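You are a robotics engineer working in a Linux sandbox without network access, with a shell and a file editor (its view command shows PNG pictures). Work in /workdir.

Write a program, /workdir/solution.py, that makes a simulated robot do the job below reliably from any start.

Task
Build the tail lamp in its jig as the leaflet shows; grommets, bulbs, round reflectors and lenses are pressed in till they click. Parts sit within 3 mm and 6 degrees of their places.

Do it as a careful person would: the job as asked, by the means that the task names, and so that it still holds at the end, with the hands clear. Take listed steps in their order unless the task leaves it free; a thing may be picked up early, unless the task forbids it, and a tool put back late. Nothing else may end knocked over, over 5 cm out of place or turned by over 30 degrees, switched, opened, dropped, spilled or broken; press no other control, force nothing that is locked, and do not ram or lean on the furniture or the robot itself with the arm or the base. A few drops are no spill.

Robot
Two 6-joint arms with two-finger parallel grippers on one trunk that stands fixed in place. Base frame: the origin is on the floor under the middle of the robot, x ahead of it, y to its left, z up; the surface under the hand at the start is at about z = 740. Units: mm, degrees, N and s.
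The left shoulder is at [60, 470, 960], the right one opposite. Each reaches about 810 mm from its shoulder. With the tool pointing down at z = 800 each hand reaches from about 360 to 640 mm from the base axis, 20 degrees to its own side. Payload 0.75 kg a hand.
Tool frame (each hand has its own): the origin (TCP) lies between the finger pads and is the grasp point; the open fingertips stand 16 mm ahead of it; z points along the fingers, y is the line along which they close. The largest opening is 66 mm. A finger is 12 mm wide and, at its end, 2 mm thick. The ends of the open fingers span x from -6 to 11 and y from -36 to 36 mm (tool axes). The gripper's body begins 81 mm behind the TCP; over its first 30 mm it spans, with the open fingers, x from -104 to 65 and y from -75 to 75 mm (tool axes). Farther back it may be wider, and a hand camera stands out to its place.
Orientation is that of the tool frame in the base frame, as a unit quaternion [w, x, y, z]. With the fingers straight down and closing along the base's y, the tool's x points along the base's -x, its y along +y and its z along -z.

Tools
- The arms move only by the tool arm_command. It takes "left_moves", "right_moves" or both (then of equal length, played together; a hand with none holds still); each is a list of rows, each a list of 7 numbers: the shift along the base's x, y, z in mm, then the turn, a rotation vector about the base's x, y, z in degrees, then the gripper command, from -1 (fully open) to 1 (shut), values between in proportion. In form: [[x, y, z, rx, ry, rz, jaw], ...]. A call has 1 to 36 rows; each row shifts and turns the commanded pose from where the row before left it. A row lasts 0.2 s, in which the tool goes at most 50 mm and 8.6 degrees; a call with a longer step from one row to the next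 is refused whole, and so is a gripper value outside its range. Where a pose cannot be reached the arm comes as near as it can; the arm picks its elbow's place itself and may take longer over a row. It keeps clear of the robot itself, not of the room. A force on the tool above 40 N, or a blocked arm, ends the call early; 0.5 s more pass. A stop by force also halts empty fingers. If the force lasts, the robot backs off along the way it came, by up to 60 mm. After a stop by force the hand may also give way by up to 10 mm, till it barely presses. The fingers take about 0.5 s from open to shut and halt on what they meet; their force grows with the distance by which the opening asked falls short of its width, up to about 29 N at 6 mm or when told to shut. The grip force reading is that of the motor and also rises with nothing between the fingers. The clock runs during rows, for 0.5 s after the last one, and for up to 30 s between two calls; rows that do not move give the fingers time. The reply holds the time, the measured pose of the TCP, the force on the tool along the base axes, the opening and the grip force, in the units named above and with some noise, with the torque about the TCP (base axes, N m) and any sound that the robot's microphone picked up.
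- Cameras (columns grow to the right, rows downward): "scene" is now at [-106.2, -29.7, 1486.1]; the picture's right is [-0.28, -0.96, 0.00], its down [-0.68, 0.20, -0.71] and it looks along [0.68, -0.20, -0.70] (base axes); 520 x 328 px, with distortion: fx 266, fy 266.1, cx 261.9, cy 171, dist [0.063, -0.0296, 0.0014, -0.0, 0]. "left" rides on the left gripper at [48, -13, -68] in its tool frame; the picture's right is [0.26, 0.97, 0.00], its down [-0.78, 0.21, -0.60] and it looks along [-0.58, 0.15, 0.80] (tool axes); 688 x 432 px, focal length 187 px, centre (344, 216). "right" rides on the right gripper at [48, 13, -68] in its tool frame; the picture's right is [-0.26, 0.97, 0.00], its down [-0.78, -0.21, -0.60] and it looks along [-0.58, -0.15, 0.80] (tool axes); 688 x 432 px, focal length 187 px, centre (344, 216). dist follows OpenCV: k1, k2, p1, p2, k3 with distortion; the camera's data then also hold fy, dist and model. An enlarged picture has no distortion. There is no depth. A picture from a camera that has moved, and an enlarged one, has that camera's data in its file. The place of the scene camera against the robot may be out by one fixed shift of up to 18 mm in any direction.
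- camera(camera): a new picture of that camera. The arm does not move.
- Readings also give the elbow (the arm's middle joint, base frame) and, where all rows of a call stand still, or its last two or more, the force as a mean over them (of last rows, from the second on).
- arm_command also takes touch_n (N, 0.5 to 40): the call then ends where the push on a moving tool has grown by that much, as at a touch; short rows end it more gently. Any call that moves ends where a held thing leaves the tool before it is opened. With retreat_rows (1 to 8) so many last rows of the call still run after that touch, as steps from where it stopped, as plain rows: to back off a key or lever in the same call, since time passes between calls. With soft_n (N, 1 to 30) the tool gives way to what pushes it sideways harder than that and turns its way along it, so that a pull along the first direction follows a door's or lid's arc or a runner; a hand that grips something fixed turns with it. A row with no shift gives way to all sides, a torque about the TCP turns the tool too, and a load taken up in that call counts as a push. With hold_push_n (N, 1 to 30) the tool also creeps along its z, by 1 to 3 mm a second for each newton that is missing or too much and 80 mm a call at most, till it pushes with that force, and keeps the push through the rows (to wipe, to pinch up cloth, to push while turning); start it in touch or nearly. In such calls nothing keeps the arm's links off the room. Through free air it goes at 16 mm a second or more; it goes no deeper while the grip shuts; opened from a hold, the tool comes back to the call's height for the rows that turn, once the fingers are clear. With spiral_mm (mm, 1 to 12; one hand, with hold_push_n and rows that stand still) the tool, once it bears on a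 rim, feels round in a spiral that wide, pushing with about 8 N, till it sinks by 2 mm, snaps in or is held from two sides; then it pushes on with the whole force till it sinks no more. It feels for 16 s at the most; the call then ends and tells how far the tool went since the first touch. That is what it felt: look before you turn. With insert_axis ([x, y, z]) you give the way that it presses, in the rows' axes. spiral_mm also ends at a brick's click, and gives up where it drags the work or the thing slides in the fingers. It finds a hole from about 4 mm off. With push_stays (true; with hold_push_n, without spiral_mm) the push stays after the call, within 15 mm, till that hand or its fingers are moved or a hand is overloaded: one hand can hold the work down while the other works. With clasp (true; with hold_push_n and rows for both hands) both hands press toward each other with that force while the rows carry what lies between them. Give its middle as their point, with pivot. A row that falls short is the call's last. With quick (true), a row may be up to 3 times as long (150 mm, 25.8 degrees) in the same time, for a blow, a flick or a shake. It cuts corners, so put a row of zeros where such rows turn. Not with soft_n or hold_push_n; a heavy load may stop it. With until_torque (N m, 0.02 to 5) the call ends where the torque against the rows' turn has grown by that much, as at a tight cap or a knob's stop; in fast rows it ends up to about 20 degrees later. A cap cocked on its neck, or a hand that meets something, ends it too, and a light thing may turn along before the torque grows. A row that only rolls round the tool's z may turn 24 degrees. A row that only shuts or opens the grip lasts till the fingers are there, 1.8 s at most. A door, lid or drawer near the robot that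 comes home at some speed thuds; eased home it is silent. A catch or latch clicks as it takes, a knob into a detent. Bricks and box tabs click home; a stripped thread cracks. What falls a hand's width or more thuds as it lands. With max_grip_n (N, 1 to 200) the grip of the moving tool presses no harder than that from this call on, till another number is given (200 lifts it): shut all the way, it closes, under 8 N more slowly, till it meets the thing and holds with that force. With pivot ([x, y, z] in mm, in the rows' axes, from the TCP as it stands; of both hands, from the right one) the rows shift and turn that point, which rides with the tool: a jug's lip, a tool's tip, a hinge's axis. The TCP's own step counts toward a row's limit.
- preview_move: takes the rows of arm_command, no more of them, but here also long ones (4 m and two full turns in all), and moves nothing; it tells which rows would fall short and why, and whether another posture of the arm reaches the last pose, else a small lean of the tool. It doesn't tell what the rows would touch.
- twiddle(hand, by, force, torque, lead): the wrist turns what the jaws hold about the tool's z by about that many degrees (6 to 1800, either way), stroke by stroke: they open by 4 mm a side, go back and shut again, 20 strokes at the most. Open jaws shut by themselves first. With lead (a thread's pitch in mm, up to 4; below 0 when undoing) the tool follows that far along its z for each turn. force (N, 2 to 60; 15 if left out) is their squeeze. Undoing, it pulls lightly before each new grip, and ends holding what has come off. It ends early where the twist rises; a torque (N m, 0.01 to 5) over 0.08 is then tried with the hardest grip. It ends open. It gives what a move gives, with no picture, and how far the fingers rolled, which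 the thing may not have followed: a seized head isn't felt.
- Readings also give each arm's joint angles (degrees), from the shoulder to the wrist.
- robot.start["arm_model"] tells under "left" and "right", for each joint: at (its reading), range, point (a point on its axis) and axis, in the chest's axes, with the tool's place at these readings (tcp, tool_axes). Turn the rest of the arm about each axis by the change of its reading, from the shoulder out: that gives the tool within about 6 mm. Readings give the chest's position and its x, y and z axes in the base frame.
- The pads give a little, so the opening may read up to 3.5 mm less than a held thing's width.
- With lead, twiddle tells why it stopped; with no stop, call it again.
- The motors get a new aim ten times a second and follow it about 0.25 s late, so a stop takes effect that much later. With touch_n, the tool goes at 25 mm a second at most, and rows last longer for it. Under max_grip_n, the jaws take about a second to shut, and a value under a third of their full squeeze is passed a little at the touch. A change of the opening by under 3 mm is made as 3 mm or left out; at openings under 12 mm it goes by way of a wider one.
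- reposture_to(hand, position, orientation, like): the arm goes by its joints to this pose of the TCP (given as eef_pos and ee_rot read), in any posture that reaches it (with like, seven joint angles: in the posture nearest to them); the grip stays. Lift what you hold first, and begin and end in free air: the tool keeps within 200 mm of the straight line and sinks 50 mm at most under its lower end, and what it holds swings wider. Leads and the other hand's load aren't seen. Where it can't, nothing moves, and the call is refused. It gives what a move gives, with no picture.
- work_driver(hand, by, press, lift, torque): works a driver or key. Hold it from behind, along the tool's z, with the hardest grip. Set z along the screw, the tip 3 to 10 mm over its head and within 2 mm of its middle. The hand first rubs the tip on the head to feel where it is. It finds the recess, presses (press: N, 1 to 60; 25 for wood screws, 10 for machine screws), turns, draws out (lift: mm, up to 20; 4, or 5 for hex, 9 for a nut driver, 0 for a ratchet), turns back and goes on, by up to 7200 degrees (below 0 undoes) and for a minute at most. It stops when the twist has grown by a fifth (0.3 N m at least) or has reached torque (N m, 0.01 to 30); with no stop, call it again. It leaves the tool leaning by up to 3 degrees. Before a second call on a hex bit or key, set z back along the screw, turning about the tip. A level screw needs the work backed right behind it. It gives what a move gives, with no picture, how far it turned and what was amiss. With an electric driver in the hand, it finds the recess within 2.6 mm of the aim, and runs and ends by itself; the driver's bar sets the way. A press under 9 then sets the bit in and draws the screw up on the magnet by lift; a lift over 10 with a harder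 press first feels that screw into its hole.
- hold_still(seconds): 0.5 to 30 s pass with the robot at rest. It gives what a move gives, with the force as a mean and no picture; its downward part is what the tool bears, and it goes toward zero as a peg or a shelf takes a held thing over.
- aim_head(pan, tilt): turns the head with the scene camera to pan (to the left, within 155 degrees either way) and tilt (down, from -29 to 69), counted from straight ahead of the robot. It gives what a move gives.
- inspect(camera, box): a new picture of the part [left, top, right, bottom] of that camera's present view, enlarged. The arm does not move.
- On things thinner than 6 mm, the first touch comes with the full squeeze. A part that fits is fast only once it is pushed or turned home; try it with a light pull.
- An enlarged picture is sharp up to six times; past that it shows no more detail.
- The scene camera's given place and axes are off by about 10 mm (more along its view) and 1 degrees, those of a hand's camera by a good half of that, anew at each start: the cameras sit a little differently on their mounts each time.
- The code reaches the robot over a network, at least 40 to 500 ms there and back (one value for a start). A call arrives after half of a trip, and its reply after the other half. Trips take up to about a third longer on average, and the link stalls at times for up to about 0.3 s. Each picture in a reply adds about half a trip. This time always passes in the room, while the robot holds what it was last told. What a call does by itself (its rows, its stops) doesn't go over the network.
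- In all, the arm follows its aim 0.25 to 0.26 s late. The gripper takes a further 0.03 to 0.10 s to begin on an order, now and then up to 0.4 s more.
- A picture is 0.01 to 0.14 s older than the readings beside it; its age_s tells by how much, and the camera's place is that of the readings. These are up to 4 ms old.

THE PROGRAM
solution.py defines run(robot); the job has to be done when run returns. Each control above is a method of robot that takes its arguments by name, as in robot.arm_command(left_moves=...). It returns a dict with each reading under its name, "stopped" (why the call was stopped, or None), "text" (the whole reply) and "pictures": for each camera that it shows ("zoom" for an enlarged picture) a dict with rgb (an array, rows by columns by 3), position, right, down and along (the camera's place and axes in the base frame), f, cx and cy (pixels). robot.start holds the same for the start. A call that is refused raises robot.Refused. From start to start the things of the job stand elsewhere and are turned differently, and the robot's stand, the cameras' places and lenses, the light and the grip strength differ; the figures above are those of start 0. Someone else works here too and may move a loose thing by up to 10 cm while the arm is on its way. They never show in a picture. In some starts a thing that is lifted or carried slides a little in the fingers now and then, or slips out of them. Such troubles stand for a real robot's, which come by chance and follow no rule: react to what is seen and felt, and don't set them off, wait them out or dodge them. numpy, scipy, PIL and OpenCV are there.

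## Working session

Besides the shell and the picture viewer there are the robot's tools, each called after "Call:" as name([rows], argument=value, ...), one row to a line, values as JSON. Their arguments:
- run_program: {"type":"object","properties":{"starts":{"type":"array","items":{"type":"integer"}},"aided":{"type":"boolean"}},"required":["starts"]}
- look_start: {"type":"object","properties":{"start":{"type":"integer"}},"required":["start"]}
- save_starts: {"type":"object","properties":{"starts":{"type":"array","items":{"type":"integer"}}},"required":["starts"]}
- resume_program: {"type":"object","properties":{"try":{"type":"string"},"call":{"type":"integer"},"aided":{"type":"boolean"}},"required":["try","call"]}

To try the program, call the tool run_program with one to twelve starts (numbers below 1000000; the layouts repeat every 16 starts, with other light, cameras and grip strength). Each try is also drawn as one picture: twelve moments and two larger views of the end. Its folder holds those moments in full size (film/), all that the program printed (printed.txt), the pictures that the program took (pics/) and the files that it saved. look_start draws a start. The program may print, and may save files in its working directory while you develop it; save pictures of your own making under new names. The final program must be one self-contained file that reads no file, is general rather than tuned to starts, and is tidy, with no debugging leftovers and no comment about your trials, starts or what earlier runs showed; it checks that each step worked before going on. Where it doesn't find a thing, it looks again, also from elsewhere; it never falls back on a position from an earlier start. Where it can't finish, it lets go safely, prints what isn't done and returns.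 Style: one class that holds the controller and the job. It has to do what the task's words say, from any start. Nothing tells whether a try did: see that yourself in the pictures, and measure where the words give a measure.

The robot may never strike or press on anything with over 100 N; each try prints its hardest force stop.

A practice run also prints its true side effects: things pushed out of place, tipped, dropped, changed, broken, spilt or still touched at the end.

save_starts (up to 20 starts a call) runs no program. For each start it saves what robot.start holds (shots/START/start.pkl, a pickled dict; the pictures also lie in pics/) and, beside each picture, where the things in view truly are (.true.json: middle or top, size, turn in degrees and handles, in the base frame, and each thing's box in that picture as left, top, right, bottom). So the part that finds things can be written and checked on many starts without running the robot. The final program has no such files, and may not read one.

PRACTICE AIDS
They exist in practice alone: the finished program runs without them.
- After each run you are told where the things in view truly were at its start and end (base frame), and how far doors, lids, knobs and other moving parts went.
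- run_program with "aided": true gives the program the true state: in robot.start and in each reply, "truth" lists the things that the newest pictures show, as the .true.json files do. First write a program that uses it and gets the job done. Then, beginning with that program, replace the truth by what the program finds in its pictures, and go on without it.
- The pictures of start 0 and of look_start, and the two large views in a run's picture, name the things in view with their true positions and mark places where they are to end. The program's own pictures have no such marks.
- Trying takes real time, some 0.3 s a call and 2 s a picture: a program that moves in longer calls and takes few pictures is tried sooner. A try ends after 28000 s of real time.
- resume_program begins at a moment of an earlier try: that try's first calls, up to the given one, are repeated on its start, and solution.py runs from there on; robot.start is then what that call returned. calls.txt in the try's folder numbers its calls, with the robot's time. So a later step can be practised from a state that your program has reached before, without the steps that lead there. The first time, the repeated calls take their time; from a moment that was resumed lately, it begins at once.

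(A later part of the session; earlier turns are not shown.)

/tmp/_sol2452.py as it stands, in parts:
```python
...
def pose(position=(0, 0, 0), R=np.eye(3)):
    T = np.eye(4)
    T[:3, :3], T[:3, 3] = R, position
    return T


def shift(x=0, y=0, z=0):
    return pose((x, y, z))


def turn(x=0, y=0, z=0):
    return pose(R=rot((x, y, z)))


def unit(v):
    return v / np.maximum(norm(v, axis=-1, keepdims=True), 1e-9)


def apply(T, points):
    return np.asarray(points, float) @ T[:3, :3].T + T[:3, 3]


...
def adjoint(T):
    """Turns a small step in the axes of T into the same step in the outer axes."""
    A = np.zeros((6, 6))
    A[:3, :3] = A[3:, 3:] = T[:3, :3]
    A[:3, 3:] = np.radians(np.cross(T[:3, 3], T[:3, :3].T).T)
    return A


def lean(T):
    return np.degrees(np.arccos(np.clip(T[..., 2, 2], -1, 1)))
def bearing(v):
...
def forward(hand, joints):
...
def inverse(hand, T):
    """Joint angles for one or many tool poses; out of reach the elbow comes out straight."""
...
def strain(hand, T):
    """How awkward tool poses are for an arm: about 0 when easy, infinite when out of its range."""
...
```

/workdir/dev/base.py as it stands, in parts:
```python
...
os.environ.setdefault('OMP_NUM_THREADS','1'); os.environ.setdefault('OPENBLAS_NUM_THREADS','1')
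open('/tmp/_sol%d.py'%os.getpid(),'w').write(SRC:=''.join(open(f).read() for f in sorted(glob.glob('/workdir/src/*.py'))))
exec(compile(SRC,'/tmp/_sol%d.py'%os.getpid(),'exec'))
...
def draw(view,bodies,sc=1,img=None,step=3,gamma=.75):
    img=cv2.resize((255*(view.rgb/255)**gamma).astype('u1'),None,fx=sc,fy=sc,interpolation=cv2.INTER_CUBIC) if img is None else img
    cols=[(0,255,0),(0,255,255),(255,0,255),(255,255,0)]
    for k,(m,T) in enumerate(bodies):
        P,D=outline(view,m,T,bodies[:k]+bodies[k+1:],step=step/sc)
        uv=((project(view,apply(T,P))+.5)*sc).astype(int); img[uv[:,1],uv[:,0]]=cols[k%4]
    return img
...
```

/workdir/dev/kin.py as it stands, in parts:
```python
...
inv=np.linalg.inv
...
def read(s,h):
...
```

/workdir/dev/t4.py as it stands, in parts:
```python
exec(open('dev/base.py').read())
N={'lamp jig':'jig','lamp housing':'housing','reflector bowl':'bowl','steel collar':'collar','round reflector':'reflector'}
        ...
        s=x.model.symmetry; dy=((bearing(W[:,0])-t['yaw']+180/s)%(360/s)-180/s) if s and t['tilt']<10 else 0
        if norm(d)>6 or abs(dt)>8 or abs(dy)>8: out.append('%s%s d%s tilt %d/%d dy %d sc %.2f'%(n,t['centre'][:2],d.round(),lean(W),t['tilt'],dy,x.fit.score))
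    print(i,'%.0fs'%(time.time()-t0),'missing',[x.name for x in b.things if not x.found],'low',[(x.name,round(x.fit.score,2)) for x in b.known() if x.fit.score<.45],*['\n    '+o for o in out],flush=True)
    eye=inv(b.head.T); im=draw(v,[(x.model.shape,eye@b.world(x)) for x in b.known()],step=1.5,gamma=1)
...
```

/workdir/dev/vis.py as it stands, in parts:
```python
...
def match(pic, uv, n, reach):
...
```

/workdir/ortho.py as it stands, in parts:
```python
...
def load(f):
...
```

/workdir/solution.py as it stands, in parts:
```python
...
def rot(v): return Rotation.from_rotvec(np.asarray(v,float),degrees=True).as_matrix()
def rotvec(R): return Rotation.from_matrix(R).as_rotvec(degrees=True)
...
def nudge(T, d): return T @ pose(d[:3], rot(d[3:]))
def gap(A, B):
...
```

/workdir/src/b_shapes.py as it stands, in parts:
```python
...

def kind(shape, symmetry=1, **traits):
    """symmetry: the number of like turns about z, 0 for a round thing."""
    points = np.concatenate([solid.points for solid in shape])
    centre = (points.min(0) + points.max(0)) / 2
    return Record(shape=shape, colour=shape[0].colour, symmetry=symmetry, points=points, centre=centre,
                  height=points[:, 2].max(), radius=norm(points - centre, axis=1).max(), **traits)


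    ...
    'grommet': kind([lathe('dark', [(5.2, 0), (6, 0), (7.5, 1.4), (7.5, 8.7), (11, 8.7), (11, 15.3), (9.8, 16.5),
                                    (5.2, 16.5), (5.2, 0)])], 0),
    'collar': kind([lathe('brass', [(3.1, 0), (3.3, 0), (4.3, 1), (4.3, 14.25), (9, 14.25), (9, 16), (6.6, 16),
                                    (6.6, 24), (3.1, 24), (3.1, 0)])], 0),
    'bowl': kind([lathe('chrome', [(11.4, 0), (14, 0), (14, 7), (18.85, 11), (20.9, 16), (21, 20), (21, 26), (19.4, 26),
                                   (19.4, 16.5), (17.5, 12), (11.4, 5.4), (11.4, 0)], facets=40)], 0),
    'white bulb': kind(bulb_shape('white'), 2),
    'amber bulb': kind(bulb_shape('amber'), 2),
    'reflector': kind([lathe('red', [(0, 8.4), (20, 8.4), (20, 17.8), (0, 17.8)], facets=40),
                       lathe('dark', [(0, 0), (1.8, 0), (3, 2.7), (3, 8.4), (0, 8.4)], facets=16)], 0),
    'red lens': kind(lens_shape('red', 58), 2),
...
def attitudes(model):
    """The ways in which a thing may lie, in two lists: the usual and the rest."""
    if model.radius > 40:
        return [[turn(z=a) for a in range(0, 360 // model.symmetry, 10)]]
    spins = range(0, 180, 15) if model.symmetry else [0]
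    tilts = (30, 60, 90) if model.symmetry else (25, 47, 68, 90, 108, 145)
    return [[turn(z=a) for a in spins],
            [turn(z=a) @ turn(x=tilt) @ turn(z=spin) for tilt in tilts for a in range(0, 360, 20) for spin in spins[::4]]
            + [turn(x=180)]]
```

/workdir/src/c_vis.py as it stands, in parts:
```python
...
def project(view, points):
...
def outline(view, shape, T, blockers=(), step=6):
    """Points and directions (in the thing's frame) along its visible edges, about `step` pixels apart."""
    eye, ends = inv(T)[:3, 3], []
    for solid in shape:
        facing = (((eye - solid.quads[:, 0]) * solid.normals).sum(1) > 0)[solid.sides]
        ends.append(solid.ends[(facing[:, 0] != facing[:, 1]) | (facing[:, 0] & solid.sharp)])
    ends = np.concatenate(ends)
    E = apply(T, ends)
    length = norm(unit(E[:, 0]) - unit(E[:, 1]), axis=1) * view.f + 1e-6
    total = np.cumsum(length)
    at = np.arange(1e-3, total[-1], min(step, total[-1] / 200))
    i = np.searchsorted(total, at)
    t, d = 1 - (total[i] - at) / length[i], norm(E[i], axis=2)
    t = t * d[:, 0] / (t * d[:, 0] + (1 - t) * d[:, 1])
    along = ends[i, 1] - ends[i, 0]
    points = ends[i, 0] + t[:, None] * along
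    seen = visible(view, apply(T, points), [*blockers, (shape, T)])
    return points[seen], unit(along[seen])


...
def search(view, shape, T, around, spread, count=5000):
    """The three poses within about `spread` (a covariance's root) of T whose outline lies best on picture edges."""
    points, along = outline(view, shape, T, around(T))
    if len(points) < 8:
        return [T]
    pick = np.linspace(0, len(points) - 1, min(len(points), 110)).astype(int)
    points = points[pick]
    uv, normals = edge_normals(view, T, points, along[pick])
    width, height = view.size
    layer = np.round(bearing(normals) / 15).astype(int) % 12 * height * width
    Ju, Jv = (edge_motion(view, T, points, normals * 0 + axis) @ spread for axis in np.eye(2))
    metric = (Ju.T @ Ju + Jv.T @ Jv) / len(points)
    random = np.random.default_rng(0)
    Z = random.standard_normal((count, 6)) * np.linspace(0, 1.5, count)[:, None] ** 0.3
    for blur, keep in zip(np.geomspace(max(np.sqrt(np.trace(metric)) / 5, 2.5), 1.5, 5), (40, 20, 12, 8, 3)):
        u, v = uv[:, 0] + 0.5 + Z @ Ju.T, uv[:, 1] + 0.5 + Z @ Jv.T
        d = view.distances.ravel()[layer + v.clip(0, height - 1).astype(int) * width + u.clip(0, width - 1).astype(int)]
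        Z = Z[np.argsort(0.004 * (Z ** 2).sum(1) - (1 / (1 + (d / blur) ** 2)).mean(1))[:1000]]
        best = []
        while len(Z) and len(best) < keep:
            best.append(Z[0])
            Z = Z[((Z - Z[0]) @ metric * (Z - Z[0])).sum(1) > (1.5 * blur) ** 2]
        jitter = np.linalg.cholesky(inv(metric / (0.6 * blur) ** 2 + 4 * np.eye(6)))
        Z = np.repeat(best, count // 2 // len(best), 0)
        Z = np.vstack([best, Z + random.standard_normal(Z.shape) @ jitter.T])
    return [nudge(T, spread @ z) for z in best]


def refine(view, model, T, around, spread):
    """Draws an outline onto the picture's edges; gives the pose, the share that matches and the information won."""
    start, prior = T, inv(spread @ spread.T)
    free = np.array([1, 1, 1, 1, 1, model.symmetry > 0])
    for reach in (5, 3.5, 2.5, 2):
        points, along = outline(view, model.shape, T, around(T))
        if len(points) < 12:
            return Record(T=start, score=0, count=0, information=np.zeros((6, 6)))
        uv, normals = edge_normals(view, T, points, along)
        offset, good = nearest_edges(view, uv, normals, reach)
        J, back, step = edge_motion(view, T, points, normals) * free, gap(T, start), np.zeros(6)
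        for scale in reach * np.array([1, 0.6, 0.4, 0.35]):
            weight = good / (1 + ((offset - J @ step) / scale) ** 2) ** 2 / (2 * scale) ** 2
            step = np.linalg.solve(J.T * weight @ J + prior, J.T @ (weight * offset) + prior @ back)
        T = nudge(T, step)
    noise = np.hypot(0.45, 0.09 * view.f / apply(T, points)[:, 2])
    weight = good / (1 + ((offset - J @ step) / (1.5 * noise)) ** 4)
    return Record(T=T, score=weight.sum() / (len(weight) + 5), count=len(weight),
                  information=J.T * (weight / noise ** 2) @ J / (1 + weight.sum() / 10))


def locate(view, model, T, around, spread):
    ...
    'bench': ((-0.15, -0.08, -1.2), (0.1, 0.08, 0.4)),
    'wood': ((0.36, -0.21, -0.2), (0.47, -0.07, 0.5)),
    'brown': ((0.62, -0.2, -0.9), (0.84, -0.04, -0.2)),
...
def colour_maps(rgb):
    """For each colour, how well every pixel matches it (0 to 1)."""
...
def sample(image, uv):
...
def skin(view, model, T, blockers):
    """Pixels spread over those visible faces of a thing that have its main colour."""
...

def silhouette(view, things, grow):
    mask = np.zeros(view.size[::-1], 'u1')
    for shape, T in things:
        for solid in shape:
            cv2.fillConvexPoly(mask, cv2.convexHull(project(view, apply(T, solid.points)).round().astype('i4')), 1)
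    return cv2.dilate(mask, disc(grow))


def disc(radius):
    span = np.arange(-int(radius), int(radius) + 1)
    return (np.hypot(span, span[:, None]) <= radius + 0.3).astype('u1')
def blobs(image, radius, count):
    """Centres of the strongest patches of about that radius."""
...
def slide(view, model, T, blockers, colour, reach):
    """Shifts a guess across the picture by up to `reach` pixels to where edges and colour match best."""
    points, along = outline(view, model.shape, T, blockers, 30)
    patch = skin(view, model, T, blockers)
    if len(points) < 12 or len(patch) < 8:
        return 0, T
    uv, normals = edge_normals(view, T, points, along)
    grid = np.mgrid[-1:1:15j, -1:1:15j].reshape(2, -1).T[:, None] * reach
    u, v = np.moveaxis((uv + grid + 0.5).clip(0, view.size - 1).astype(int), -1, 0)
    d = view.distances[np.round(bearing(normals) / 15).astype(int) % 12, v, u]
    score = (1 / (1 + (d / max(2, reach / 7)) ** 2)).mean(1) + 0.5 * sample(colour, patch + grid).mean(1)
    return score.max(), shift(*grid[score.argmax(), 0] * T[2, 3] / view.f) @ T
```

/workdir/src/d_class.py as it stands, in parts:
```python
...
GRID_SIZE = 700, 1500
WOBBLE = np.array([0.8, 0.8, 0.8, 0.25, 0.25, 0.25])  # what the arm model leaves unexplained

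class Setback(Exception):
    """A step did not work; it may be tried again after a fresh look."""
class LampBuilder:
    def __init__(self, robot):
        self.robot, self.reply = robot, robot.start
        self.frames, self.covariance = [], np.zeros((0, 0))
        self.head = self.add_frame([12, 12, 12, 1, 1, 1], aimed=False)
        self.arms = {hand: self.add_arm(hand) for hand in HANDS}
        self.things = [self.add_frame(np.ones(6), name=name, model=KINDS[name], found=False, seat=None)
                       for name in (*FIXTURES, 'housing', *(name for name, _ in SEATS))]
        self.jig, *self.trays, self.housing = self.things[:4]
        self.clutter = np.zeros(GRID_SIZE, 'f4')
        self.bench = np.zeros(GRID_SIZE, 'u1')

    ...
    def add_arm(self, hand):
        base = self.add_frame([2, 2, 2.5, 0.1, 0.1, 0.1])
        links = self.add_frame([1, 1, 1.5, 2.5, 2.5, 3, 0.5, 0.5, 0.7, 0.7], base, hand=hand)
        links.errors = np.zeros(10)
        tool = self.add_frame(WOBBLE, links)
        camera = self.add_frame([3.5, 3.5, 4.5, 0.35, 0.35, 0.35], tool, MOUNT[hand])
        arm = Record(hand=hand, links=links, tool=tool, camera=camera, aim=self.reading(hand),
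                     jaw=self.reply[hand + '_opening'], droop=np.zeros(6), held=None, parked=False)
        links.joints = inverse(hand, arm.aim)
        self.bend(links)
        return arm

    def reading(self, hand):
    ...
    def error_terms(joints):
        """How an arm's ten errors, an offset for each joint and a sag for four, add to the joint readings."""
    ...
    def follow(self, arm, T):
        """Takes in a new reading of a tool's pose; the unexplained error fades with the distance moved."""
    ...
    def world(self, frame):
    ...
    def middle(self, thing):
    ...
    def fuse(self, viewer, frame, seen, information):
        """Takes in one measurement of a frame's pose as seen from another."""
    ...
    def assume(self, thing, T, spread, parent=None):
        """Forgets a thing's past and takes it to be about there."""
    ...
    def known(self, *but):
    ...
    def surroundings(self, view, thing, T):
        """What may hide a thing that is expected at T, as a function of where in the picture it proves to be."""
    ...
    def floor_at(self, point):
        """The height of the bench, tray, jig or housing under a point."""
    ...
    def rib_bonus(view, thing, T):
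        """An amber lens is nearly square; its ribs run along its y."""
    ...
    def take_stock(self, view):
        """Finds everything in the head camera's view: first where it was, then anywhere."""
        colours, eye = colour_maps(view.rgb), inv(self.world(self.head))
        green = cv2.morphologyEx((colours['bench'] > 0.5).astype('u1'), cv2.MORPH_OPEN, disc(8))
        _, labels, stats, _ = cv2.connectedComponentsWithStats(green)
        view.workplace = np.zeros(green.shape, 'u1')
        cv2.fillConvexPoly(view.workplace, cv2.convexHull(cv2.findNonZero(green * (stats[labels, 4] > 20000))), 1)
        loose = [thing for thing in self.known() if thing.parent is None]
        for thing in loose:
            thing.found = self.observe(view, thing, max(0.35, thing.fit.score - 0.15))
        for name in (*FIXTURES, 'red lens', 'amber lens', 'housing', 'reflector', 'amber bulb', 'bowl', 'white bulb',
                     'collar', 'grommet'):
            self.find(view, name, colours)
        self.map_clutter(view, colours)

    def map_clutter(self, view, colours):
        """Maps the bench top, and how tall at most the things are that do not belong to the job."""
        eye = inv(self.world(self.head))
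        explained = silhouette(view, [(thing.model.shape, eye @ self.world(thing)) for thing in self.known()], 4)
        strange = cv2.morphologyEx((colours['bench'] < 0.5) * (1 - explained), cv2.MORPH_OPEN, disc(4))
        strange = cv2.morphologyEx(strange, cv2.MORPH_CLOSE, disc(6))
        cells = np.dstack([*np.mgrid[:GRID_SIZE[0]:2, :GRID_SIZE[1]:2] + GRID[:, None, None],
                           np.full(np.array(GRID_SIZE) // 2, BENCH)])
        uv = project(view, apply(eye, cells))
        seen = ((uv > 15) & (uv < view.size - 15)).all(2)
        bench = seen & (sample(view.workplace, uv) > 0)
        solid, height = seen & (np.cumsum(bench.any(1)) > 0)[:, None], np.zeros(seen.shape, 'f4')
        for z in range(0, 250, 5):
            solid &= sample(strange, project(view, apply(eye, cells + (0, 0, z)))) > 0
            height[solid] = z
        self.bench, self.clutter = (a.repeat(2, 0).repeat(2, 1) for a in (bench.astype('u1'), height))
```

View /workdir/v/a.png

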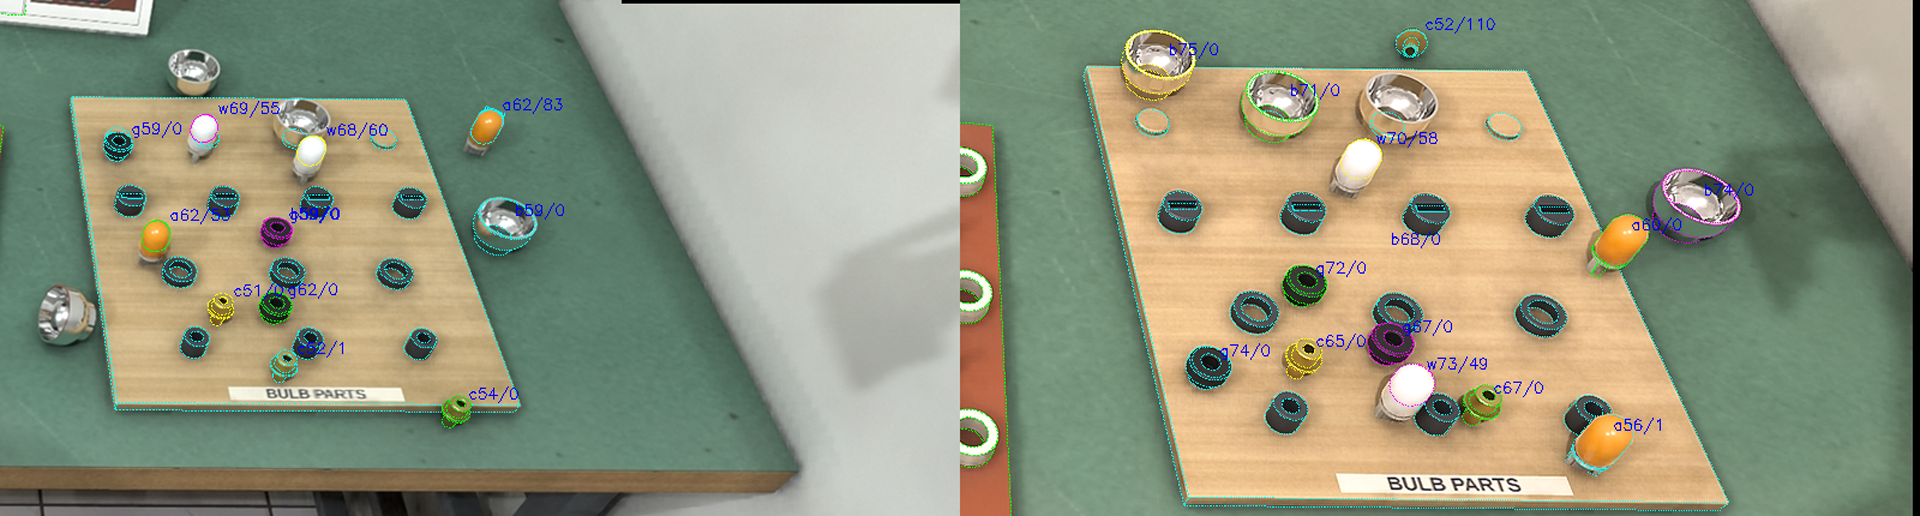

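```bash
cd /workdir && cat > dev/ed.py <<'E'
def sub(f,*pairs):
    f='/workdir/src/'+f+'.py' if '/' not in f else f; s=open(f).read()
    for a,b in zip(pairs[::2],pairs[1::2]):
        assert s.count(a)==1,(s.count(a),a); s=s.replace(a,b)
    open(f,'w').write(s)
def redef(f,text):
    """replace function(s) by name"""
    import re
    f='/workdir/src/'+f+'.py'; s=open(f).read(); text=text.strip('\n')
    ind=re.match(r' *',text).group(); name=re.search(r'def (\w+)',text).group(1)
    m=re.search(r'^(%s@staticmethod\n)?%sdef %s\(.*\n(?:(?:%s .*)?\n)*'%(ind,ind,name,ind),s,re.M); assert m,name
    tail=len(m.group())-len(m.group().rstrip('\n'))
    open(f,'w').write(s[:m.start()]+text+'\n'*tail+s[m.end():])
E
python3 - <<'E'
exec(open('/workdir/dev/ed.py').read())
sub('c_vis','''    at = np.arange(1e-3, total[-1], min(step, total[-1] / 200))''','''    step = min(step, total[-1] / 200)
    at = np.arange(step / 2, total[-1], step)''',
'return points[seen], unit(along[seen])','return points[seen], unit(along[seen]), step',
'along its visible edges, about `step` pixels apart.','along its visible edges, and their spacing in pixels.',
'points, along = outline(view, shape, T, around(T))','points, along, _ = outline(view, shape, T, around(T))',
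'points, along = outline(view, model.shape, T, around(T))','points, along, spacing = outline(view, model.shape, T, around(T))',
'points, along = outline(view, model.shape, T, blockers, 30)','points, along, _ = outline(view, model.shape, T, blockers, 30)',
'** 2 / (2 * scale) ** 2','** 2 / scale ** 2 / (1 + good.sum() / 15)',
'score=0, count=0,','score=0, length=0,','count=len(weight),','length=len(weight) * spacing,',
"'wood': ((0.36, -0.21, -0.2), (0.47, -0.07, 0.5))","'wood': ((0.36, -0.21, -0.6), (0.47, -0.07, 0.5))")
redef('c_vis','''
def silhouette(view, things, grow):
    mask = np.zeros(view.size[::-1], 'u1')
    for shape, T in things:
        for solid in shape:
            hull = cv2.convexHull(project(view, apply(T, solid.points)).round().astype('i4'))
            cv2.fillConvexPoly(mask, hull, 1)
            cv2.polylines(mask, [hull], True, 1, 2 * round(grow) + 1)
    return mask
''')
sub('dev/base.py','P,D=outline','P,D,_=outline')
sub('b_shapes',"def kind(shape, symmetry=1, **traits):\n    \"\"\"symmetry: the number of like turns about z, 0 for a round thing.\"\"\"","def kind(shape, symmetry=1, rests=(0,)):\n    \"\"\"symmetry: the number of like turns about z, 0 for a round thing; rests: the tilts at which it lies still.\"\"\"",
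".max(), **traits)",".max(), rests=np.array(rests))",
"(5.2, 16.5), (5.2, 0)])], 0)","(5.2, 16.5), (5.2, 0)])], 0, (0, 65, 90, 180))","(3.1, 0)])], 0)","(3.1, 0)])], 0, (0, 71, 107, 180))","facets=40)], 0),\n    'white","facets=40)], 0, (0, 66, 180)),\n    'white",
"('white'), 2)","('white'), 2, (0, 90))","('amber'), 2)","('amber'), 2, (0, 90))","facets=16)], 0)","facets=16)], 0, (0, 25, 90, 180))",
"return [[turn(z=a) for a in spins],","return [[turn(z=a) for a in spins] + [turn(x=180)] * (180 in model.rests),","spins[::4]]\n            + [turn(x=180)]]","spins[::4]]]")
redef('d_class','''
    def recognise(self, view, thing, pixel):
        """The best reading of a patch of colour as this thing, lying in any way."""
        model, eye, colour = thing.model, self.world(view.camera), view.colours[thing.model.colour]
        ray = eye[:3, :3] @ np.r_[(pixel - view.centre) / view.f, 1]
        ray /= ray[2]
        floor = self.floor_at(eye[:3, 3] + ray * (BENCH + 9 + model.shape[0].centre[2] - eye[2, 3]))
        floor = BENCH if thing.name in FIXTURES else floor
        best, around = Record(merit=-9, score=0, colour=0), None

        def grounded(W):
            return pose(ray * (floor - apply(W, model.points)[:, 2].min())) @ W

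        def likelihood(W):
            return 0.05 * (lean(W) < 8) - 0.012 * np.clip(abs(lean(W) - model.rests).min() - 5, 0, 15)

        for group in attitudes(model):
            guesses = []
            for R in group:
                heart = apply(R, model.centre if model.radius > 40 else model.shape[0].centre)
                T = inv(eye) @ grounded(pose(eye[:3, 3] - heart) @ R)
                around, size = around or self.surroundings(view, thing, T), model.radius * view.f / T[2, 3]
                score, T = slide(view, model, T, around(T), colour, 0.4 * size)
                guesses.append((score + likelihood(R), grounded(eye @ T)))
            for _, W in sorted(guesses, key=lambda guess: -guess[0])[:5]:
                tilt = 5 if 1 < lean(W) < 179 else 1
                side, deep = 1 + 0.03 * model.radius, 8 if thing.name in FIXTURES else 3
                spread = adjoint(inv(W) @ pose(apply(W, model.centre))) * [side, side, deep, tilt, tilt, 5]
                fit = locate(view, model, inv(eye) @ W, around, spread)
                fit.world, fit.tilt = grounded(eye @ fit.T), tilt
                fit.colour = np.r_[sample(colour, skin(view, model, fit.T, around(fit.T))), 0].mean()
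                inner, outer = (silhouette(view, [(model.shape, fit.T)], mm * size / model.radius) for mm in (1, 5))
                fit.spill = np.r_[view.strange[outer > inner], 0].mean()
                fit.merit = ((fit.score - 0.25) * np.sqrt(fit.length / size / 8) + 0.4 * fit.colour - 0.6 * fit.spill
                             + likelihood(fit.world) + self.rib_bonus(view, thing, fit.T))
                best = max(best, fit, key=lambda option: option.merit)
            if best.score > 0.7 and best.spill < 0.1 and thing.name != 'reflector':
                break
        return best
''')
redef('d_class','''
    def find(self, view, name):
        """Looks all over the head camera's view for the missing things of one kind."""
        model, tried = KINDS[name], []
        missing = [thing for thing in self.things if thing.name == name and not thing.found]
        while missing:
            colour = view.colours[model.colour] * view.workplace * self.unexplained(view)
            if model.radius < 40:
                bulk = cv2.morphologyEx(cv2.dilate(view.strange, disc(2)), cv2.MORPH_OPEN, np.ones((75, 75), 'u1'))
                colour *= 1 - bulk
            radius = 0.75 * model.radius * view.f / 930
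            for pixel in blobs(colour, radius, len(missing) + (2 if model.radius > 40 else 7)):
                if all(norm(pixel - fit.pixel) > 0.3 * radius for fit in tried):
                    tried.append(self.recognise(view, missing[0], pixel))
                    tried[-1].pixel = pixel
                    if tried[-1].merit > 0.7 and tried[-1].spill < 0.15:
                        break
            fits = [fit for fit in tried if fit.score > 0.33 and fit.merit > 0.3 and all(
                norm(apply(fit.world, model.centre) - self.middle(other)) > 0.8 * model.radius
                for other in self.known() if other.model.colour == model.colour)]
            if not fits:
                return
            fit, thing = max(fits, key=lambda option: option.merit), missing.pop(0)
            if name in FIXTURES:
                level = shift(*fit.world[:2, 3], BENCH) @ turn(z=bearing(fit.world[:, 0]))
                self.assume(thing, level, [30, 30, 0.2, 0.05, 0.05, 10])
            else:
                self.assume(thing, fit.world, [20, 20, 3, 2 * fit.tilt, 2 * fit.tilt, 10])
            self.fuse(self.head, thing, fit.T, fit.information)
            thing.fit = fit

    def unexplained(self, view, *but):
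        """The pixels that no known thing covers; those that show neither bench nor board are marked strange."""
        eye = inv(self.world(view.camera))
        free = 1 - silhouette(view, [([solid for solid in thing.model.shape if solid.colour not in ('wood', 'brown')],
                                      eye @ self.world(thing)) for thing in self.known(*but)], 1)
        view.strange = free * (sum(view.colours[name] for name in ('bench', 'wood', 'brown')) < 0.4)
        return free
''')
sub('d_class',"colours, eye = colour_maps(view.rgb), inv(self.world(self.head))","view.colours = colour_maps(view.rgb)","(colours['bench'] > 0.5)","(view.colours['bench'] > 0.5)","self.find(view, name, colours)","self.find(view, name)","self.map_clutter(view, colours)","self.map_clutter(view)","def map_clutter(self, view, colours)","def map_clutter(self, view)","(colours['bench'] < 0.5)","(view.colours['bench'] < 0.5)")
sub('dev/t4.py',"[(x.name,round(x.fit.score,2)) for x in b.known() if x.fit.score<.45]","['%s %.2f %.2f'%(x.name,x.fit.score,x.fit.merit) for x in b.known() if x.fit.merit<.55]","norm(d)>6","norm(d)>8")
E
(python3 dev/t4.py 0 1 2 3 > v/o1 2>&1 & python3 dev/t4.py 10 11 12 13 > v/o2 2>&1; wait; cat v/o1 v/o2)
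```

```text
0 51s missing ['lens tray'] low [] 
    amber bulb[316.0, -500.0] d[-1.  1. -0.] tilt 1/0 dy -13 sc 0.53 
    white bulb[501.0, -425.0] d[-1. -1.  0.] tilt 1/0 dy -19 sc 0.49 
    white bulb[345.0, -408.0] d[-1. -0. -0.] tilt 2/0 dy -17 sc 0.61 
    amber bulb[447.0, -558.0] d[-2. -0. -0.] tilt 0/0 dy -29 sc 0.60 
    amber lens[412.0, 87.0] d[ 5.  0. -8.] tilt 0/0 dy 0 sc 0.84 
    red lens[410.0, 217.0] d[  6.   1. -10.] tilt 0/0 dy 0 sc 0.84 
    amber lens[327.0, 86.0] d[ 5.  1. -9.] tilt 0/0 dy 0 sc 0.86
1 68s missing [] low ['lens tray 0.51 0.41', 'bowl 0.47 0.53', 'amber bulb 0.40 0.49', 'amber bulb 0.43 0.45', 'reflector 0.51 0.51'] 
    bowl[720.0, -263.0] d[   8. -114.    1.] tilt 63/21 dy 0 sc 0.47 
    collar[456.0, -464.0] d[ 9. -4. -9.] tilt 0/0 dy 0 sc 0.59 
    amber bulb[633.0, -435.0] d[ 1.  1. -0.] tilt 0/0 dy -9 sc 0.40
2 58s missing ['lens tray'] low ['reflector 0.60 0.47'] 
    collar[384.0, -557.0] d[  3.  -7. -10.] tilt 0/0 dy 0 sc 0.56 
    amber bulb[360.0, -517.0] d[-4.  0. -0.] tilt 0/0 dy 30 sc 0.48 
    white bulb[512.0, -473.0] d[-2. -1. -0.] tilt 0/0 dy -35 sc 0.50 
    amber lens[418.0, 90.0] d[  6.   1. -10.] tilt 1/0 dy 0 sc 0.89 
    red lens[442.0, 222.0] d[  8.   3. -11.] tilt 1/0 dy 0 sc 0.78 
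    amber lens[333.0, 90.0] d[  6.   1. -11.] tilt 0/0 dy 0 sc 0.83
3 56s missing [] low ['lens tray 0.46 0.35', 'reflector 0.47 0.55'] 
    bowl[597.0, -363.0] d[ 7. -4. -9.] tilt 0/0 dy 0 sc 0.68 
    white bulb[515.0, -392.0] d[-3.  1.  1.] tilt 80/90 dy 0 sc 0.53
10 61s missing ['lens tray'] low ['amber bulb 0.40 0.51'] 
    housing[564.0, 281.0] d[ 4.  3. -8.] tilt 0/0 dy 0 sc 0.57 
    white bulb[612.0, -282.0] d[1. 1. 0.] tilt 0/0 dy 9 sc 0.56 
    amber lens[403.0, 216.0] d[  4.   3. -10.] tilt 2/0 dy 0 sc 0.90 
    red lens[408.0, 322.0] d[  4.   4. -10.] tilt 1/0 dy 0 sc 0.83 
    amber lens[316.0, 272.0] d[  4.   3. -10.] tilt 1/0 dy 0 sc 0.64 
    reflector[340.0, 368.0] d[ 3.  3. -9.] tilt 26/25 dy 0 sc 0.66
11 60s missing [] low ['lens tray 0.47 0.32', 'bowl 0.43 0.47', 'amber bulb 0.39 0.53'] 
    white bulb[634.0, -283.0] d[ 17.  -8. -11.] tilt 87/0 dy 89 sc 0.63 
    white bulb[611.0, -362.0] d[-1. -2.  0.] tilt 1/0 dy 35 sc 0.54 
    amber bulb[652.0, -514.0] d[-3. -2.  0.] tilt 0/0 dy -13 sc 0.54
12 40s missing ['lens tray'] low [] 
    housing[602.0, 269.0] d[ 4.  3. -6.] tilt 0/0 dy 0 sc 0.67 
    white bulb[537.0, -366.0] d[-1.  0.  0.] tilt 1/0 dy 28 sc 0.52 
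    white bulb[312.0, -366.0] d[ 0. -1.  0.] tilt 1/0 dy 9 sc 0.62 
    amber bulb[501.0, -518.0] d[ 7. -6. -9.] tilt 1/0 dy -25 sc 0.54 
    amber lens[418.0, 149.0] d[ 5.  2. -9.] tilt 1/0 dy 0 sc 0.87 
    red lens[434.0, 278.0] d[  8.   7. -13.] tilt 0/0 dy 0 sc 0.79 
    amber lens[334.0, 159.0] d[  4.   3. -10.] tilt 1/0 dy 0 sc 0.73
13 59s missing ['lens tray'] low ['grommet 0.44 0.46'] 
    housing[587.0, 254.0] d[ 7.  1. -6.] tilt 0/0 dy 0 sc 0.62 
    amber bulb[498.0, -448.0] d[-2.  1. -0.] tilt 1/0 dy 61 sc 0.43 
    amber lens[418.0, 190.0] d[ 8.  3. -9.] tilt 1/0 dy 0 sc 0.76 
    red lens[418.0, 320.0] d[ 7.  3. -7.] tilt 1/0 dy 0 sc 0.90 
    amber lens[333.0, 190.0] d[ 7.  3. -9.] tilt 0/0 dy 0 sc 0.71 
    reflector[332.0, 461.0] d[ 0. -4. -1.] tilt 3/180 dy 0 sc 0.57
```

```bash
cd /workdir
cat > src/e_move.py <<'E'
    # ------------------------------------------------------------ moving

    def tool(self, arm):
        return self.world(arm.tool)

    def pinch(self, arm):
        return apply(self.tool(arm), PINCH)

    def opening(self, arm):
        return self.reply[arm.hand + '_opening']

    def joints_for(self, arm, T):
        """The joint readings at which the tool truly is at T."""
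        joints = inverse(arm.hand, inv(arm.links.parent.T) @ T @ inv(arm.tool.T))
        return joints - self.error_terms(joints - arm.links.errors[:6]) @ arm.links.errors

    def command(self, arm, aims, rest=0, **options):
        """Sends an arm through joint aims, one row each where that is slow enough; tells whether it got through."""
        rows, jaw = [], float(np.clip(1 - arm.jaw / 33, -1, 1))
        for joints in aims:
            T = forward(arm.hand, joints)
            step = np.r_[T[:3, 3] - arm.aim[:3, 3], rotvec(T @ inv(arm.aim))]
            parts = int(max(norm(step[:3]) / 48, norm(step[3:]) / 8.4)) + 1
            rows += [[*(step / parts).tolist(), jaw]] * parts
            arm.aim = T
        rows += [[0, 0, 0, 0, 0, 0, jaw]] * rest
        for first in range(0, len(rows), 36):
            self.reply = self.robot.arm_command(**{arm.hand + '_moves': rows[first:first + 36]}, **options)
            self.follow(arm, self.reading(arm.hand))
            self.clicked |= 'click' in self.reply['text']
            if self.reply['stopped']:
                arm.aim = self.reading(arm.hand)
                return False
        return True

    def balance(self, arm, joints):
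        """The aim under which the joints stay at these readings."""
        return joints - arm.droop - self.error_terms(joints)[:, 6:] @ SAG

    def trace(self, arm, path, rest=1):
        """Moves the tool through true poses, aiming each joint ahead by what its friction will hold back."""
        route = np.array([arm.links.joints] + [self.joints_for(arm, T) for T in path])
        ahead = np.tanh(np.diff(route, axis=0) / 0.1) * FRICTION
        if not self.command(arm, [self.balance(arm, q) + lead for q, lead in zip(route[1:], ahead)], rest):
            raise Setback(f'the {arm.hand} arm was stopped: {self.reply["stopped"]}')
        return arm.links.joints - route[-1]

    def glide(self, arm, T, speed=10, rest=1):
        """A straight move at `speed` mm a row."""
        start = self.tool(arm)
        step = gap(start, T)
        rows = int(max(norm(step[:3]) / speed, norm(step[3:]) / 6)) + 1
        return self.trace(arm, [nudge(start, step * (k + 1) / rows) for k in range(rows)], rest)

    def settle(self, arm, T, within=0.8, point=PINCH, tries=6):
        """Moves through free air to T and corrects until a point of the tool is that near, level, to its place."""
        for _ in range(tries):
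            arm.droop += 0.3 * self.glide(arm, T).clip(-0.5, 0.5)
            miss = apply(self.tool(arm), point) - apply(T, point)
            if norm(miss * (1, 1, 0.5)) < within:
                break

E
python3 - <<'E'
exec(open('/workdir/dev/ed.py').read())
sub('d_class',"WOBBLE =","FRICTION = np.array([0.25, 0.8, 0.5, 0.2, 0.25, 0.25])  # degrees by which a moving joint trails its aim\nDROOP = np.array([0, 0.5, 0.6, 0, -0.3, 0])\nSAG = np.array([0, 0, 0, 0.])\nWOBBLE =","droop=np.zeros(6)","droop=DROOP.copy()","        self.clutter = np.zeros","        self.clicked = False\n        self.clutter = np.zeros")
E
cat > dev/harness.py <<'E'


# ======================= dev harness
import pickle, time, sys, traceback
np.set_printoptions(precision=2, suppress=True, linewidth=200)
class Recorder:
    def __init__(s, robot): s.r = robot; s.start = robot.start; s.log = [('start', {}, s.pack(robot.start))]
    def pack(s, a):
        a = dict(a); a['pictures'] = {k: dict(p, rgb=cv2.imencode('.png', p['rgb'])[1]) for k, p in (a.get('pictures') or {}).items()}; return a
    def __getattr__(s, name):
        def call(**k):
            a = getattr(s.r, name)(**k); s.log.append((name, k, s.pack(a))); return a
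        return call
def run(robot):
    r = Recorder(robot)
    try: main(r)
    except Exception: traceback.print_exc(file=sys.stdout)
    pickle.dump(r.log, open('log.pkl', 'wb'))
E
cat > mk.sh <<'E'
#!/bin/bash
cd /workdir; if [ -n "$1" ]; then cat src/*.py dev/harness.py "$@" > solution.py; else cat src/*.py > solution.py; fi; python3 -m py_compile solution.py; wc -l solution.py
E
chmod +x mk.sh
cat > dev/x1.py <<'E'
def main(r):
    b=LampBuilder(r); rs=np.random.RandomState(1); D=[]
    for h in HANDS:
        arm=b.arms[h]; s=1 if h=='left' else -1
        for k in range(16):
            while True:
                a=s*rs.uniform(-55,5); d=rs.uniform(250,680); p=SHOULDER[h]+rot([0,0,a])@[d,0,rs.uniform(-100,-70)]
                T=pose(p)@turn(z=a+rs.uniform(-40,40))@turn(y=180-rs.uniform(0,35))
                if strain(h,T)<1 and p[0]<(400 if p[1]>250 else 540): break
            b.glide(arm,shift(z=30)@T,35); e=[]
            for j in range(4):
                q0=arm.links.joints; m=b.glide(arm,T); arm.droop+=.3*m.clip(-.5,.5); e.append(b.pinch(arm)-apply(T,PINCH)); D.append((h,j,q0,inverse(h,arm.aim),arm.links.joints,m,e[-1]))
        b.glide(arm,pose(PARK[h])@turn(y=180),35)
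    pickle.dump(D,open('D.pkl','wb'))
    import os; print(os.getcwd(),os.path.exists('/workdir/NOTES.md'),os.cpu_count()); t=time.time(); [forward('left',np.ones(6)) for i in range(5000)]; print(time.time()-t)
E
./mk.sh dev/x1.py
```

```text
942 solution.py
```

Call:
run_program(starts=[0,1], aided=true)

```text
start 0: the program ran to its end; ended at 250 s after 162 calls; force stops 0; side effects: none; picture: runs/014_start0/film.png
truly, at the start (base frame, mm): lamp jig middle [422.0, -130.0, 756.0], turned 174.0 degrees; lamp housing middle [520.0, 169.0, 764.0], turned -89.0 degrees; reflector bowl middle [589.0, -327.0, 762.0], turned 82.0 degrees; reflector bowl middle [555.0, -394.0, 762.0], turned -90.0 degrees; reflector bowl middle [555.0, -466.0, 762.0], turned -90.0 degrees; reflector bowl middle [487.0, -624.0, 753.0], turned -118.0 degrees; steel collar middle [372.0, -364.0, 761.0], turned 92.0 degrees; steel collar middle [344.0, -451.0, 761.0], turned 167.0 degrees; steel collar middle [627.0, -503.0, 749.0], turned 110.0 degrees; amber bulb middle [316.0, -500.0, 770.0], turned -118.0 degrees; white bulb middle [501.0, -425.0, 770.0], turned -114.0 degrees; white bulb middle [345.0, -408.0, 770.0], turned 80.0 degrees; amber bulb middle [447.0, -558.0, 770.0], turned -76.0 degrees; amber lens middle [412.0, 87.0, 767.0], turned -89.0 degrees; red lens middle [410.0, 217.0, 767.0], turned -89.0 degrees; amber lens middle [327.0, 86.0, 767.0], turned -89.0 degrees
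truly, at the end (base frame, mm): lamp jig middle [422.0, -130.0, 756.0], turned 174.0 degrees; lamp housing middle [520.0, 169.0, 764.0], turned -89.0 degrees; reflector bowl middle [589.0, -327.0, 762.0], turned 82.0 degrees; reflector bowl middle [555.0, -394.0, 762.0], turned -90.0 degrees; reflector bowl middle [555.0, -466.0, 762.0], turned -90.0 degrees; reflector bowl middle [487.0, -624.0, 753.0], turned -118.0 degrees; steel collar middle [372.0, -364.0, 761.0], turned 92.0 degrees; steel collar middle [344.0, -451.0, 761.0], turned 167.0 degrees; steel collar middle [627.0, -503.0, 749.0], turned 110.0 degrees; amber bulb middle [316.0, -500.0, 770.0], turned -118.0 degrees; white bulb middle [501.0, -425.0, 770.0], turned -114.0 degrees; white bulb middle [345.0, -408.0, 770.0], turned 80.0 degrees; amber bulb middle [447.0, -558.0, 770.0], turned -76.0 degrees; amber lens middle [412.0, 87.0, 767.0], turned -89.0 degrees; red lens middle [410.0, 217.0, 767.0], turned -89.0 degrees; amber lens middle [327.0, 86.0, 767.0], turned -89.0 degrees
/workdir/runs/014_start0 True 2
0.9939136505126953

start 1: the program ran to its end; ended at 249 s after 162 calls; force stops 0; side effects: none; picture: runs/014_start1/film.png
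truly, at the start (base frame, mm): lamp jig middle [580.0, -30.0, 756.0], turned -90.0 degrees; lamp housing middle [628.0, 277.0, 764.0], turned -88.0 degrees; reflector bowl middle [512.0, -459.0, 762.0], turned -104.0 degrees; reflector bowl middle [720.0, -263.0, 757.0], turned -156.0 degrees; reflector bowl middle [728.0, -379.0, 758.0], turned -160.0 degrees; reflector bowl middle [650.0, -489.0, 753.0], turned -179.0 degrees; steel collar middle [433.0, -276.0, 761.0], turned 147.0 degrees; steel collar middle [548.0, -268.0, 761.0], turned -103.0 degrees; steel collar middle [456.0, -464.0, 761.0], turned -157.0 degrees; amber bulb middle [421.0, -446.0, 770.0], turned -97.0 degrees; white bulb middle [619.0, -273.0, 770.0], turned 76.0 degrees; white bulb middle [497.0, -294.0, 770.0], turned -38.0 degrees; amber bulb middle [633.0, -435.0, 770.0], turned -36.0 degrees; amber lens middle [521.0, 193.0, 767.0], turned -88.0 degrees; red lens middle [517.0, 323.0, 767.0], turned -88.0 degrees; amber lens middle [436.0, 190.0, 767.0], turned -88.0 degrees
truly, at the end (base frame, mm): lamp jig middle [580.0, -30.0, 756.0], turned -90.0 degrees; lamp housing middle [628.0, 277.0, 764.0], turned -88.0 degrees; reflector bowl middle [512.0, -459.0, 762.0], turned -104.0 degrees; reflector bowl middle [720.0, -263.0, 757.0], turned -156.0 degrees; reflector bowl middle [728.0, -379.0, 758.0], turned -160.0 degrees; reflector bowl middle [650.0, -489.0, 753.0], turned -179.0 degrees; steel collar middle [433.0, -276.0, 761.0], turned 147.0 degrees; steel collar middle [456.0, -464.0, 761.0], turned -157.0 degrees; amber bulb middle [421.0, -446.0, 770.0], turned -97.0 degrees; white bulb middle [619.0, -273.0, 770.0], turned 76.0 degrees; white bulb middle [497.0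, -294.0, 770.0], turned -38.0 degrees; amber bulb middle [633.0, -435.0, 770.0], turned -36.0 degrees; amber lens middle [521.0, 193.0, 767.0], turned -88.0 degrees; red lens middle [517.0, 323.0, 767.0], turned -88.0 degrees; amber lens middle [436.0, 190.0, 767.0], turned -88.0 degrees; round reflector middle [502.0, 437.0, 749.0], turned -114.0 degrees
/workdir/runs/014_start1 True 2
0.7055501937866211
```

```bash
cd /workdir; cat > dev/t5.py <<'E'
exec(open('dev/base.py').read())
DD=[pickle.load(open(f,'rb')) for f in sorted(glob.glob('runs/%s_*/D.pkl'%sys.argv[1]))]; D=sum(DD,[])
for j in range(4):
    E=np.array([d[6] for d in D if d[1]==j]); M=np.array([d[5] for d in D if d[1]==j]); print(j,'rms',np.sqrt((E**2).mean(0)),'joint',M.std(0),'P(<.8)',np.mean(norm(E*(1,1,.5),axis=1)<.8))
for k in range(6):
  for sel in (lambda d:d[1]==0,lambda d:d[1]>0):
    S=[d for d in D if sel(d)]
    from scipy.optimize import least_squares
    q0,a,q=(np.array([d[i] for d in S]) for i in(2,3,4)); L=np.array([LampBuilder.error_terms(x)[k,6:].sum() for x in q])
    f=lambda x:(lambda c:(lambda m:m+x[3]*(c-m))(np.clip(q0[:,k],c-abs(x[1]+x[4]*L),c+abs(x[1]+x[4]*L))))(a[:,k]+x[0]+x[2]*L)-q[:,k]
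    o=least_squares(lambda x:np.r_[f(x),.03*x],[DROOP[k],FRICTION[k],0,.1,0]); r=f(o.x); print(k,'b,w,slope,creep,wslope',o.x,'res %.2f'%r.std(),r.reshape(4,-1).mean(1))
E
python3 dev/t5.py 014; head -20 runs/014_start0/calls.txt | cut -c1-150
```

```text
0 rms [1.93 1.58 4.9 ] joint [0.36 0.62 0.65 1.13 1.11 1.3 ] P(<.8) 0.0
1 rms [1.66 1.33 3.68] joint [0.3  0.47 0.47 0.93 0.86 1.14] P(<.8) 0.078125
2 rms [1.49 1.14 2.83] joint [0.25 0.39 0.39 0.88 0.78 1.09] P(<.8) 0.09375
3 rms [1.42 1.08 2.4 ] joint [0.2  0.34 0.32 0.78 0.73 0.98] P(<.8) 0.15625
0 b,w,slope,creep,wslope [ 0.19  1.19 -0.    0.05  0.  ] res 0.10 [-0.01 -0.01  0.    0.05]
0 b,w,slope,creep,wslope [0.31 1.41 0.   0.06 0.  ] res 0.09 [-0.02  0.03 -0.03  0.05]
1 b,w,slope,creep,wslope [-0.27  0.32  0.27 -0.17 -0.32] res 0.59 [ 0.42 -0.66  0.48 -0.23]
1 b,w,slope,creep,wslope [-0.1   1.69  1.    0.11  0.31] res 0.15 [ 0.02 -0.12  0.02 -0.04]
2 b,w,slope,creep,wslope [ 0.24  0.18  0.85 -0.53 -1.02] res 0.60 [ 0.55 -0.09 -0.19 -0.27]
2 b,w,slope,creep,wslope [ 0.25  3.28 -0.42  0.17 -4.77] res 0.20 [ 0.12 -0.03 -0.04 -0.05]
3 b,w,slope,creep,wslope [-1.83  1.63 -9.79 -0.31  2.22] res 0.90 [ 0.39 -0.3   0.3  -0.73]
3 b,w,slope,creep,wslope [-0.93  2.84 -0.62  0.04  2.59] res 0.30 [ 0.09 -0.03  0.06 -0.09]
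4 b,w,slope,creep,wslope [ 0.33  0.47 -0.42 -0.37 -0.54] res 1.09 [-0.97  0.66 -0.19  0.51]
4 b,w,slope,creep,wslope [ 1.7   1.86 -1.7   0.09  1.28] res 0.34 [-0.03  0.13  0.04  0.11]
5 b,w,slope,creep,wslope [ 1.29  0.84  0.   -0.49  0.  ] res 1.35 [-0.57  0.71 -0.44  1.12]
5 b,w,slope,creep,wslope [1.08 3.13 0.   0.04 0.  ] res 0.30 [-0.08  0.05 -0.04  0.1 ]
1 3.1 s arm_command
2 5.0 s arm_command
3 6.3 s arm_command
4 7.4 s arm_command
5 8.5 s arm_command
6 11.6 s arm_command
7 13.1 s arm_command
8 14.2 s arm_command
9 15.3 s arm_command
10 16.4 s arm_command
11 19.2 s arm_command
12 20.9 s arm_command
13 22.0 s arm_command
14 23.1 s arm_command
15 24.2 s arm_command
16 26.1 s arm_command
17 27.6 s arm_command
18 28.7 s arm_command
19 29.8 s arm_command
20 30.9 s arm_command
```

```bash
cd /workdir && python3 - <<'E'
exec(open('dev/base.py').read())
D=pickle.load(open('runs/014_start0/D.pkl','rb'))
for d in D[3::4]: print(d[0][0],d[4].round(),d[4]-d[3])
L=pickle.load(open('runs/014_start0/log.pkl','rb'))
print(set(l for n,k,a in L for l in a.get('text','').split('\n') if not l.startswith(('left_','right_','clock','chest','head')) and 'joints allow' not in l))
E
```

```text
l [-47.  -4. 135.  -9.  32.  18.] [ 1.22 -1.81 -0.92 -2.91  2.96  3.3 ]
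l [-30.  43.  60.   0.  76. -31.] [ 0.09 -0.85  0.88 -0.65  0.33  0.26]
l [-50.   9. 117.   0.  30.  -3.] [ 1.07 -1.05 -0.51 -3.59  1.54  3.96]
l [-29.  32.  82. -24.  51.  58.] [ 0.65  1.66 -1.87 -0.98  3.43  0.19]
l [-52.  33.  82.  -9.  50.  26.] [ 0.78  0.55 -0.62 -2.62  2.2   2.53]
l [-53.  22. 103.   6.  31. -12.] [ 0.72 -1.14  0.57 -3.25  0.76  3.82]
l [-49.  20.  98.  -0.  60.   7.] [ 0.91 -0.06 -0.86 -1.86  1.55  1.67]
l [ -5.  -4. 136.  11.  35. -36.] [ 0.52 -2.32 -0.21 -3.07  1.18  3.66]
l [-48.  52.  48.  12.  57. -27.] [ 0.15  1.2   0.83 -1.72  0.27  1.34]
l [-32.  14. 112. -20.  25.  31.] [ 1.07 -0.33 -0.63 -3.08  2.7   3.31]
l [-45.  -1. 126.   1.  53. -17.] [ 0.95 -1.72 -0.1  -1.69  1.79  1.87]
l [-46.  40.  69.  19.  49. -44.] [-0.02  0.8   0.31 -1.37 -0.    1.16]
l [-21.   3. 127.  -1.  50.  32.] [ 1.16 -1.12 -1.2  -2.05  3.18  2.26]
l [-48.   7. 117.   0.  55.  -5.] [ 1.04 -0.26 -0.81 -1.76  2.02  2.34]
l [-24.  -3. 137.  43.  33. -84.] [ 0.37 -2.44  0.55 -2.96  0.05  4.04]
l [-42.  24.  92.   3.  59. -30.] [ 0.44  0.08  0.53 -1.15  0.41  0.94]
r [ 51. -13. 145.   8.  28. -18.] [-0.96 -0.73  0.12  0.8   0.41 -1.33]
r [ 21.   2. 124.  -8.  47.  44.] [ 0.52  0.58  0.76 -0.82  0.03  0.94]
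r [ 18.  24. 100.  37.  37. -68.] [-0.38  1.17  0.54  1.    0.01 -1.09]
r [ 24.  -9. 135.   0.  53. -26.] [-0.37  0.11  0.24  0.37  0.22 -0.64]
r [ 42.  11. 116.   9.  42. -34.] [-0.59  0.64  0.7   1.06 -0.16 -1.35]
r [30. 21. 97. -9. 45. 25.] [ 0.45  1.35  0.05 -0.89 -0.25  0.87]
r [37. 33. 80. -3. 53. 12.] [ 0.21  1.44  0.25 -0.39 -0.47  0.35]
r [ 19.  -5. 140. -26.  19.  40.] [ 0.25 -0.22  0.42 -1.73 -0.05  1.65]
r [  2.  16. 107.   7.  31. -12.] [ 0.18  0.08  0.36  0.5  -0.26 -0.46]
r [ 49.  17. 107.   6.  52. -45.] [-0.89  0.12  0.06  1.08  0.58 -1.24]
r [ 26.  12. 115.   2.  42.  -9.] [ 0.2   0.9   1.19  0.01 -0.66  0.22]
r [ 34.  29.  88. -15.  49.  44.] [ 0.35  1.65  0.25 -1.07 -0.21  1.1 ]
r [ 25.  -8. 141.   5.  25.  -9.] [-0.04 -0.45  0.21  0.34 -0.05 -0.56]
r [46. 33. 84.  2. 36. -3.] [-0.18  1.61  0.37  0.22 -0.39 -0.18]
r [ 48.   6. 120.  17.  39. -45.] [-0.82  0.7   0.03  1.45  0.1  -1.54]
r [ 33.  -5. 137.   0.  48. -20.] [-0.51 -0.07  0.31  0.2  -0.24 -0.2 ]
set()
```

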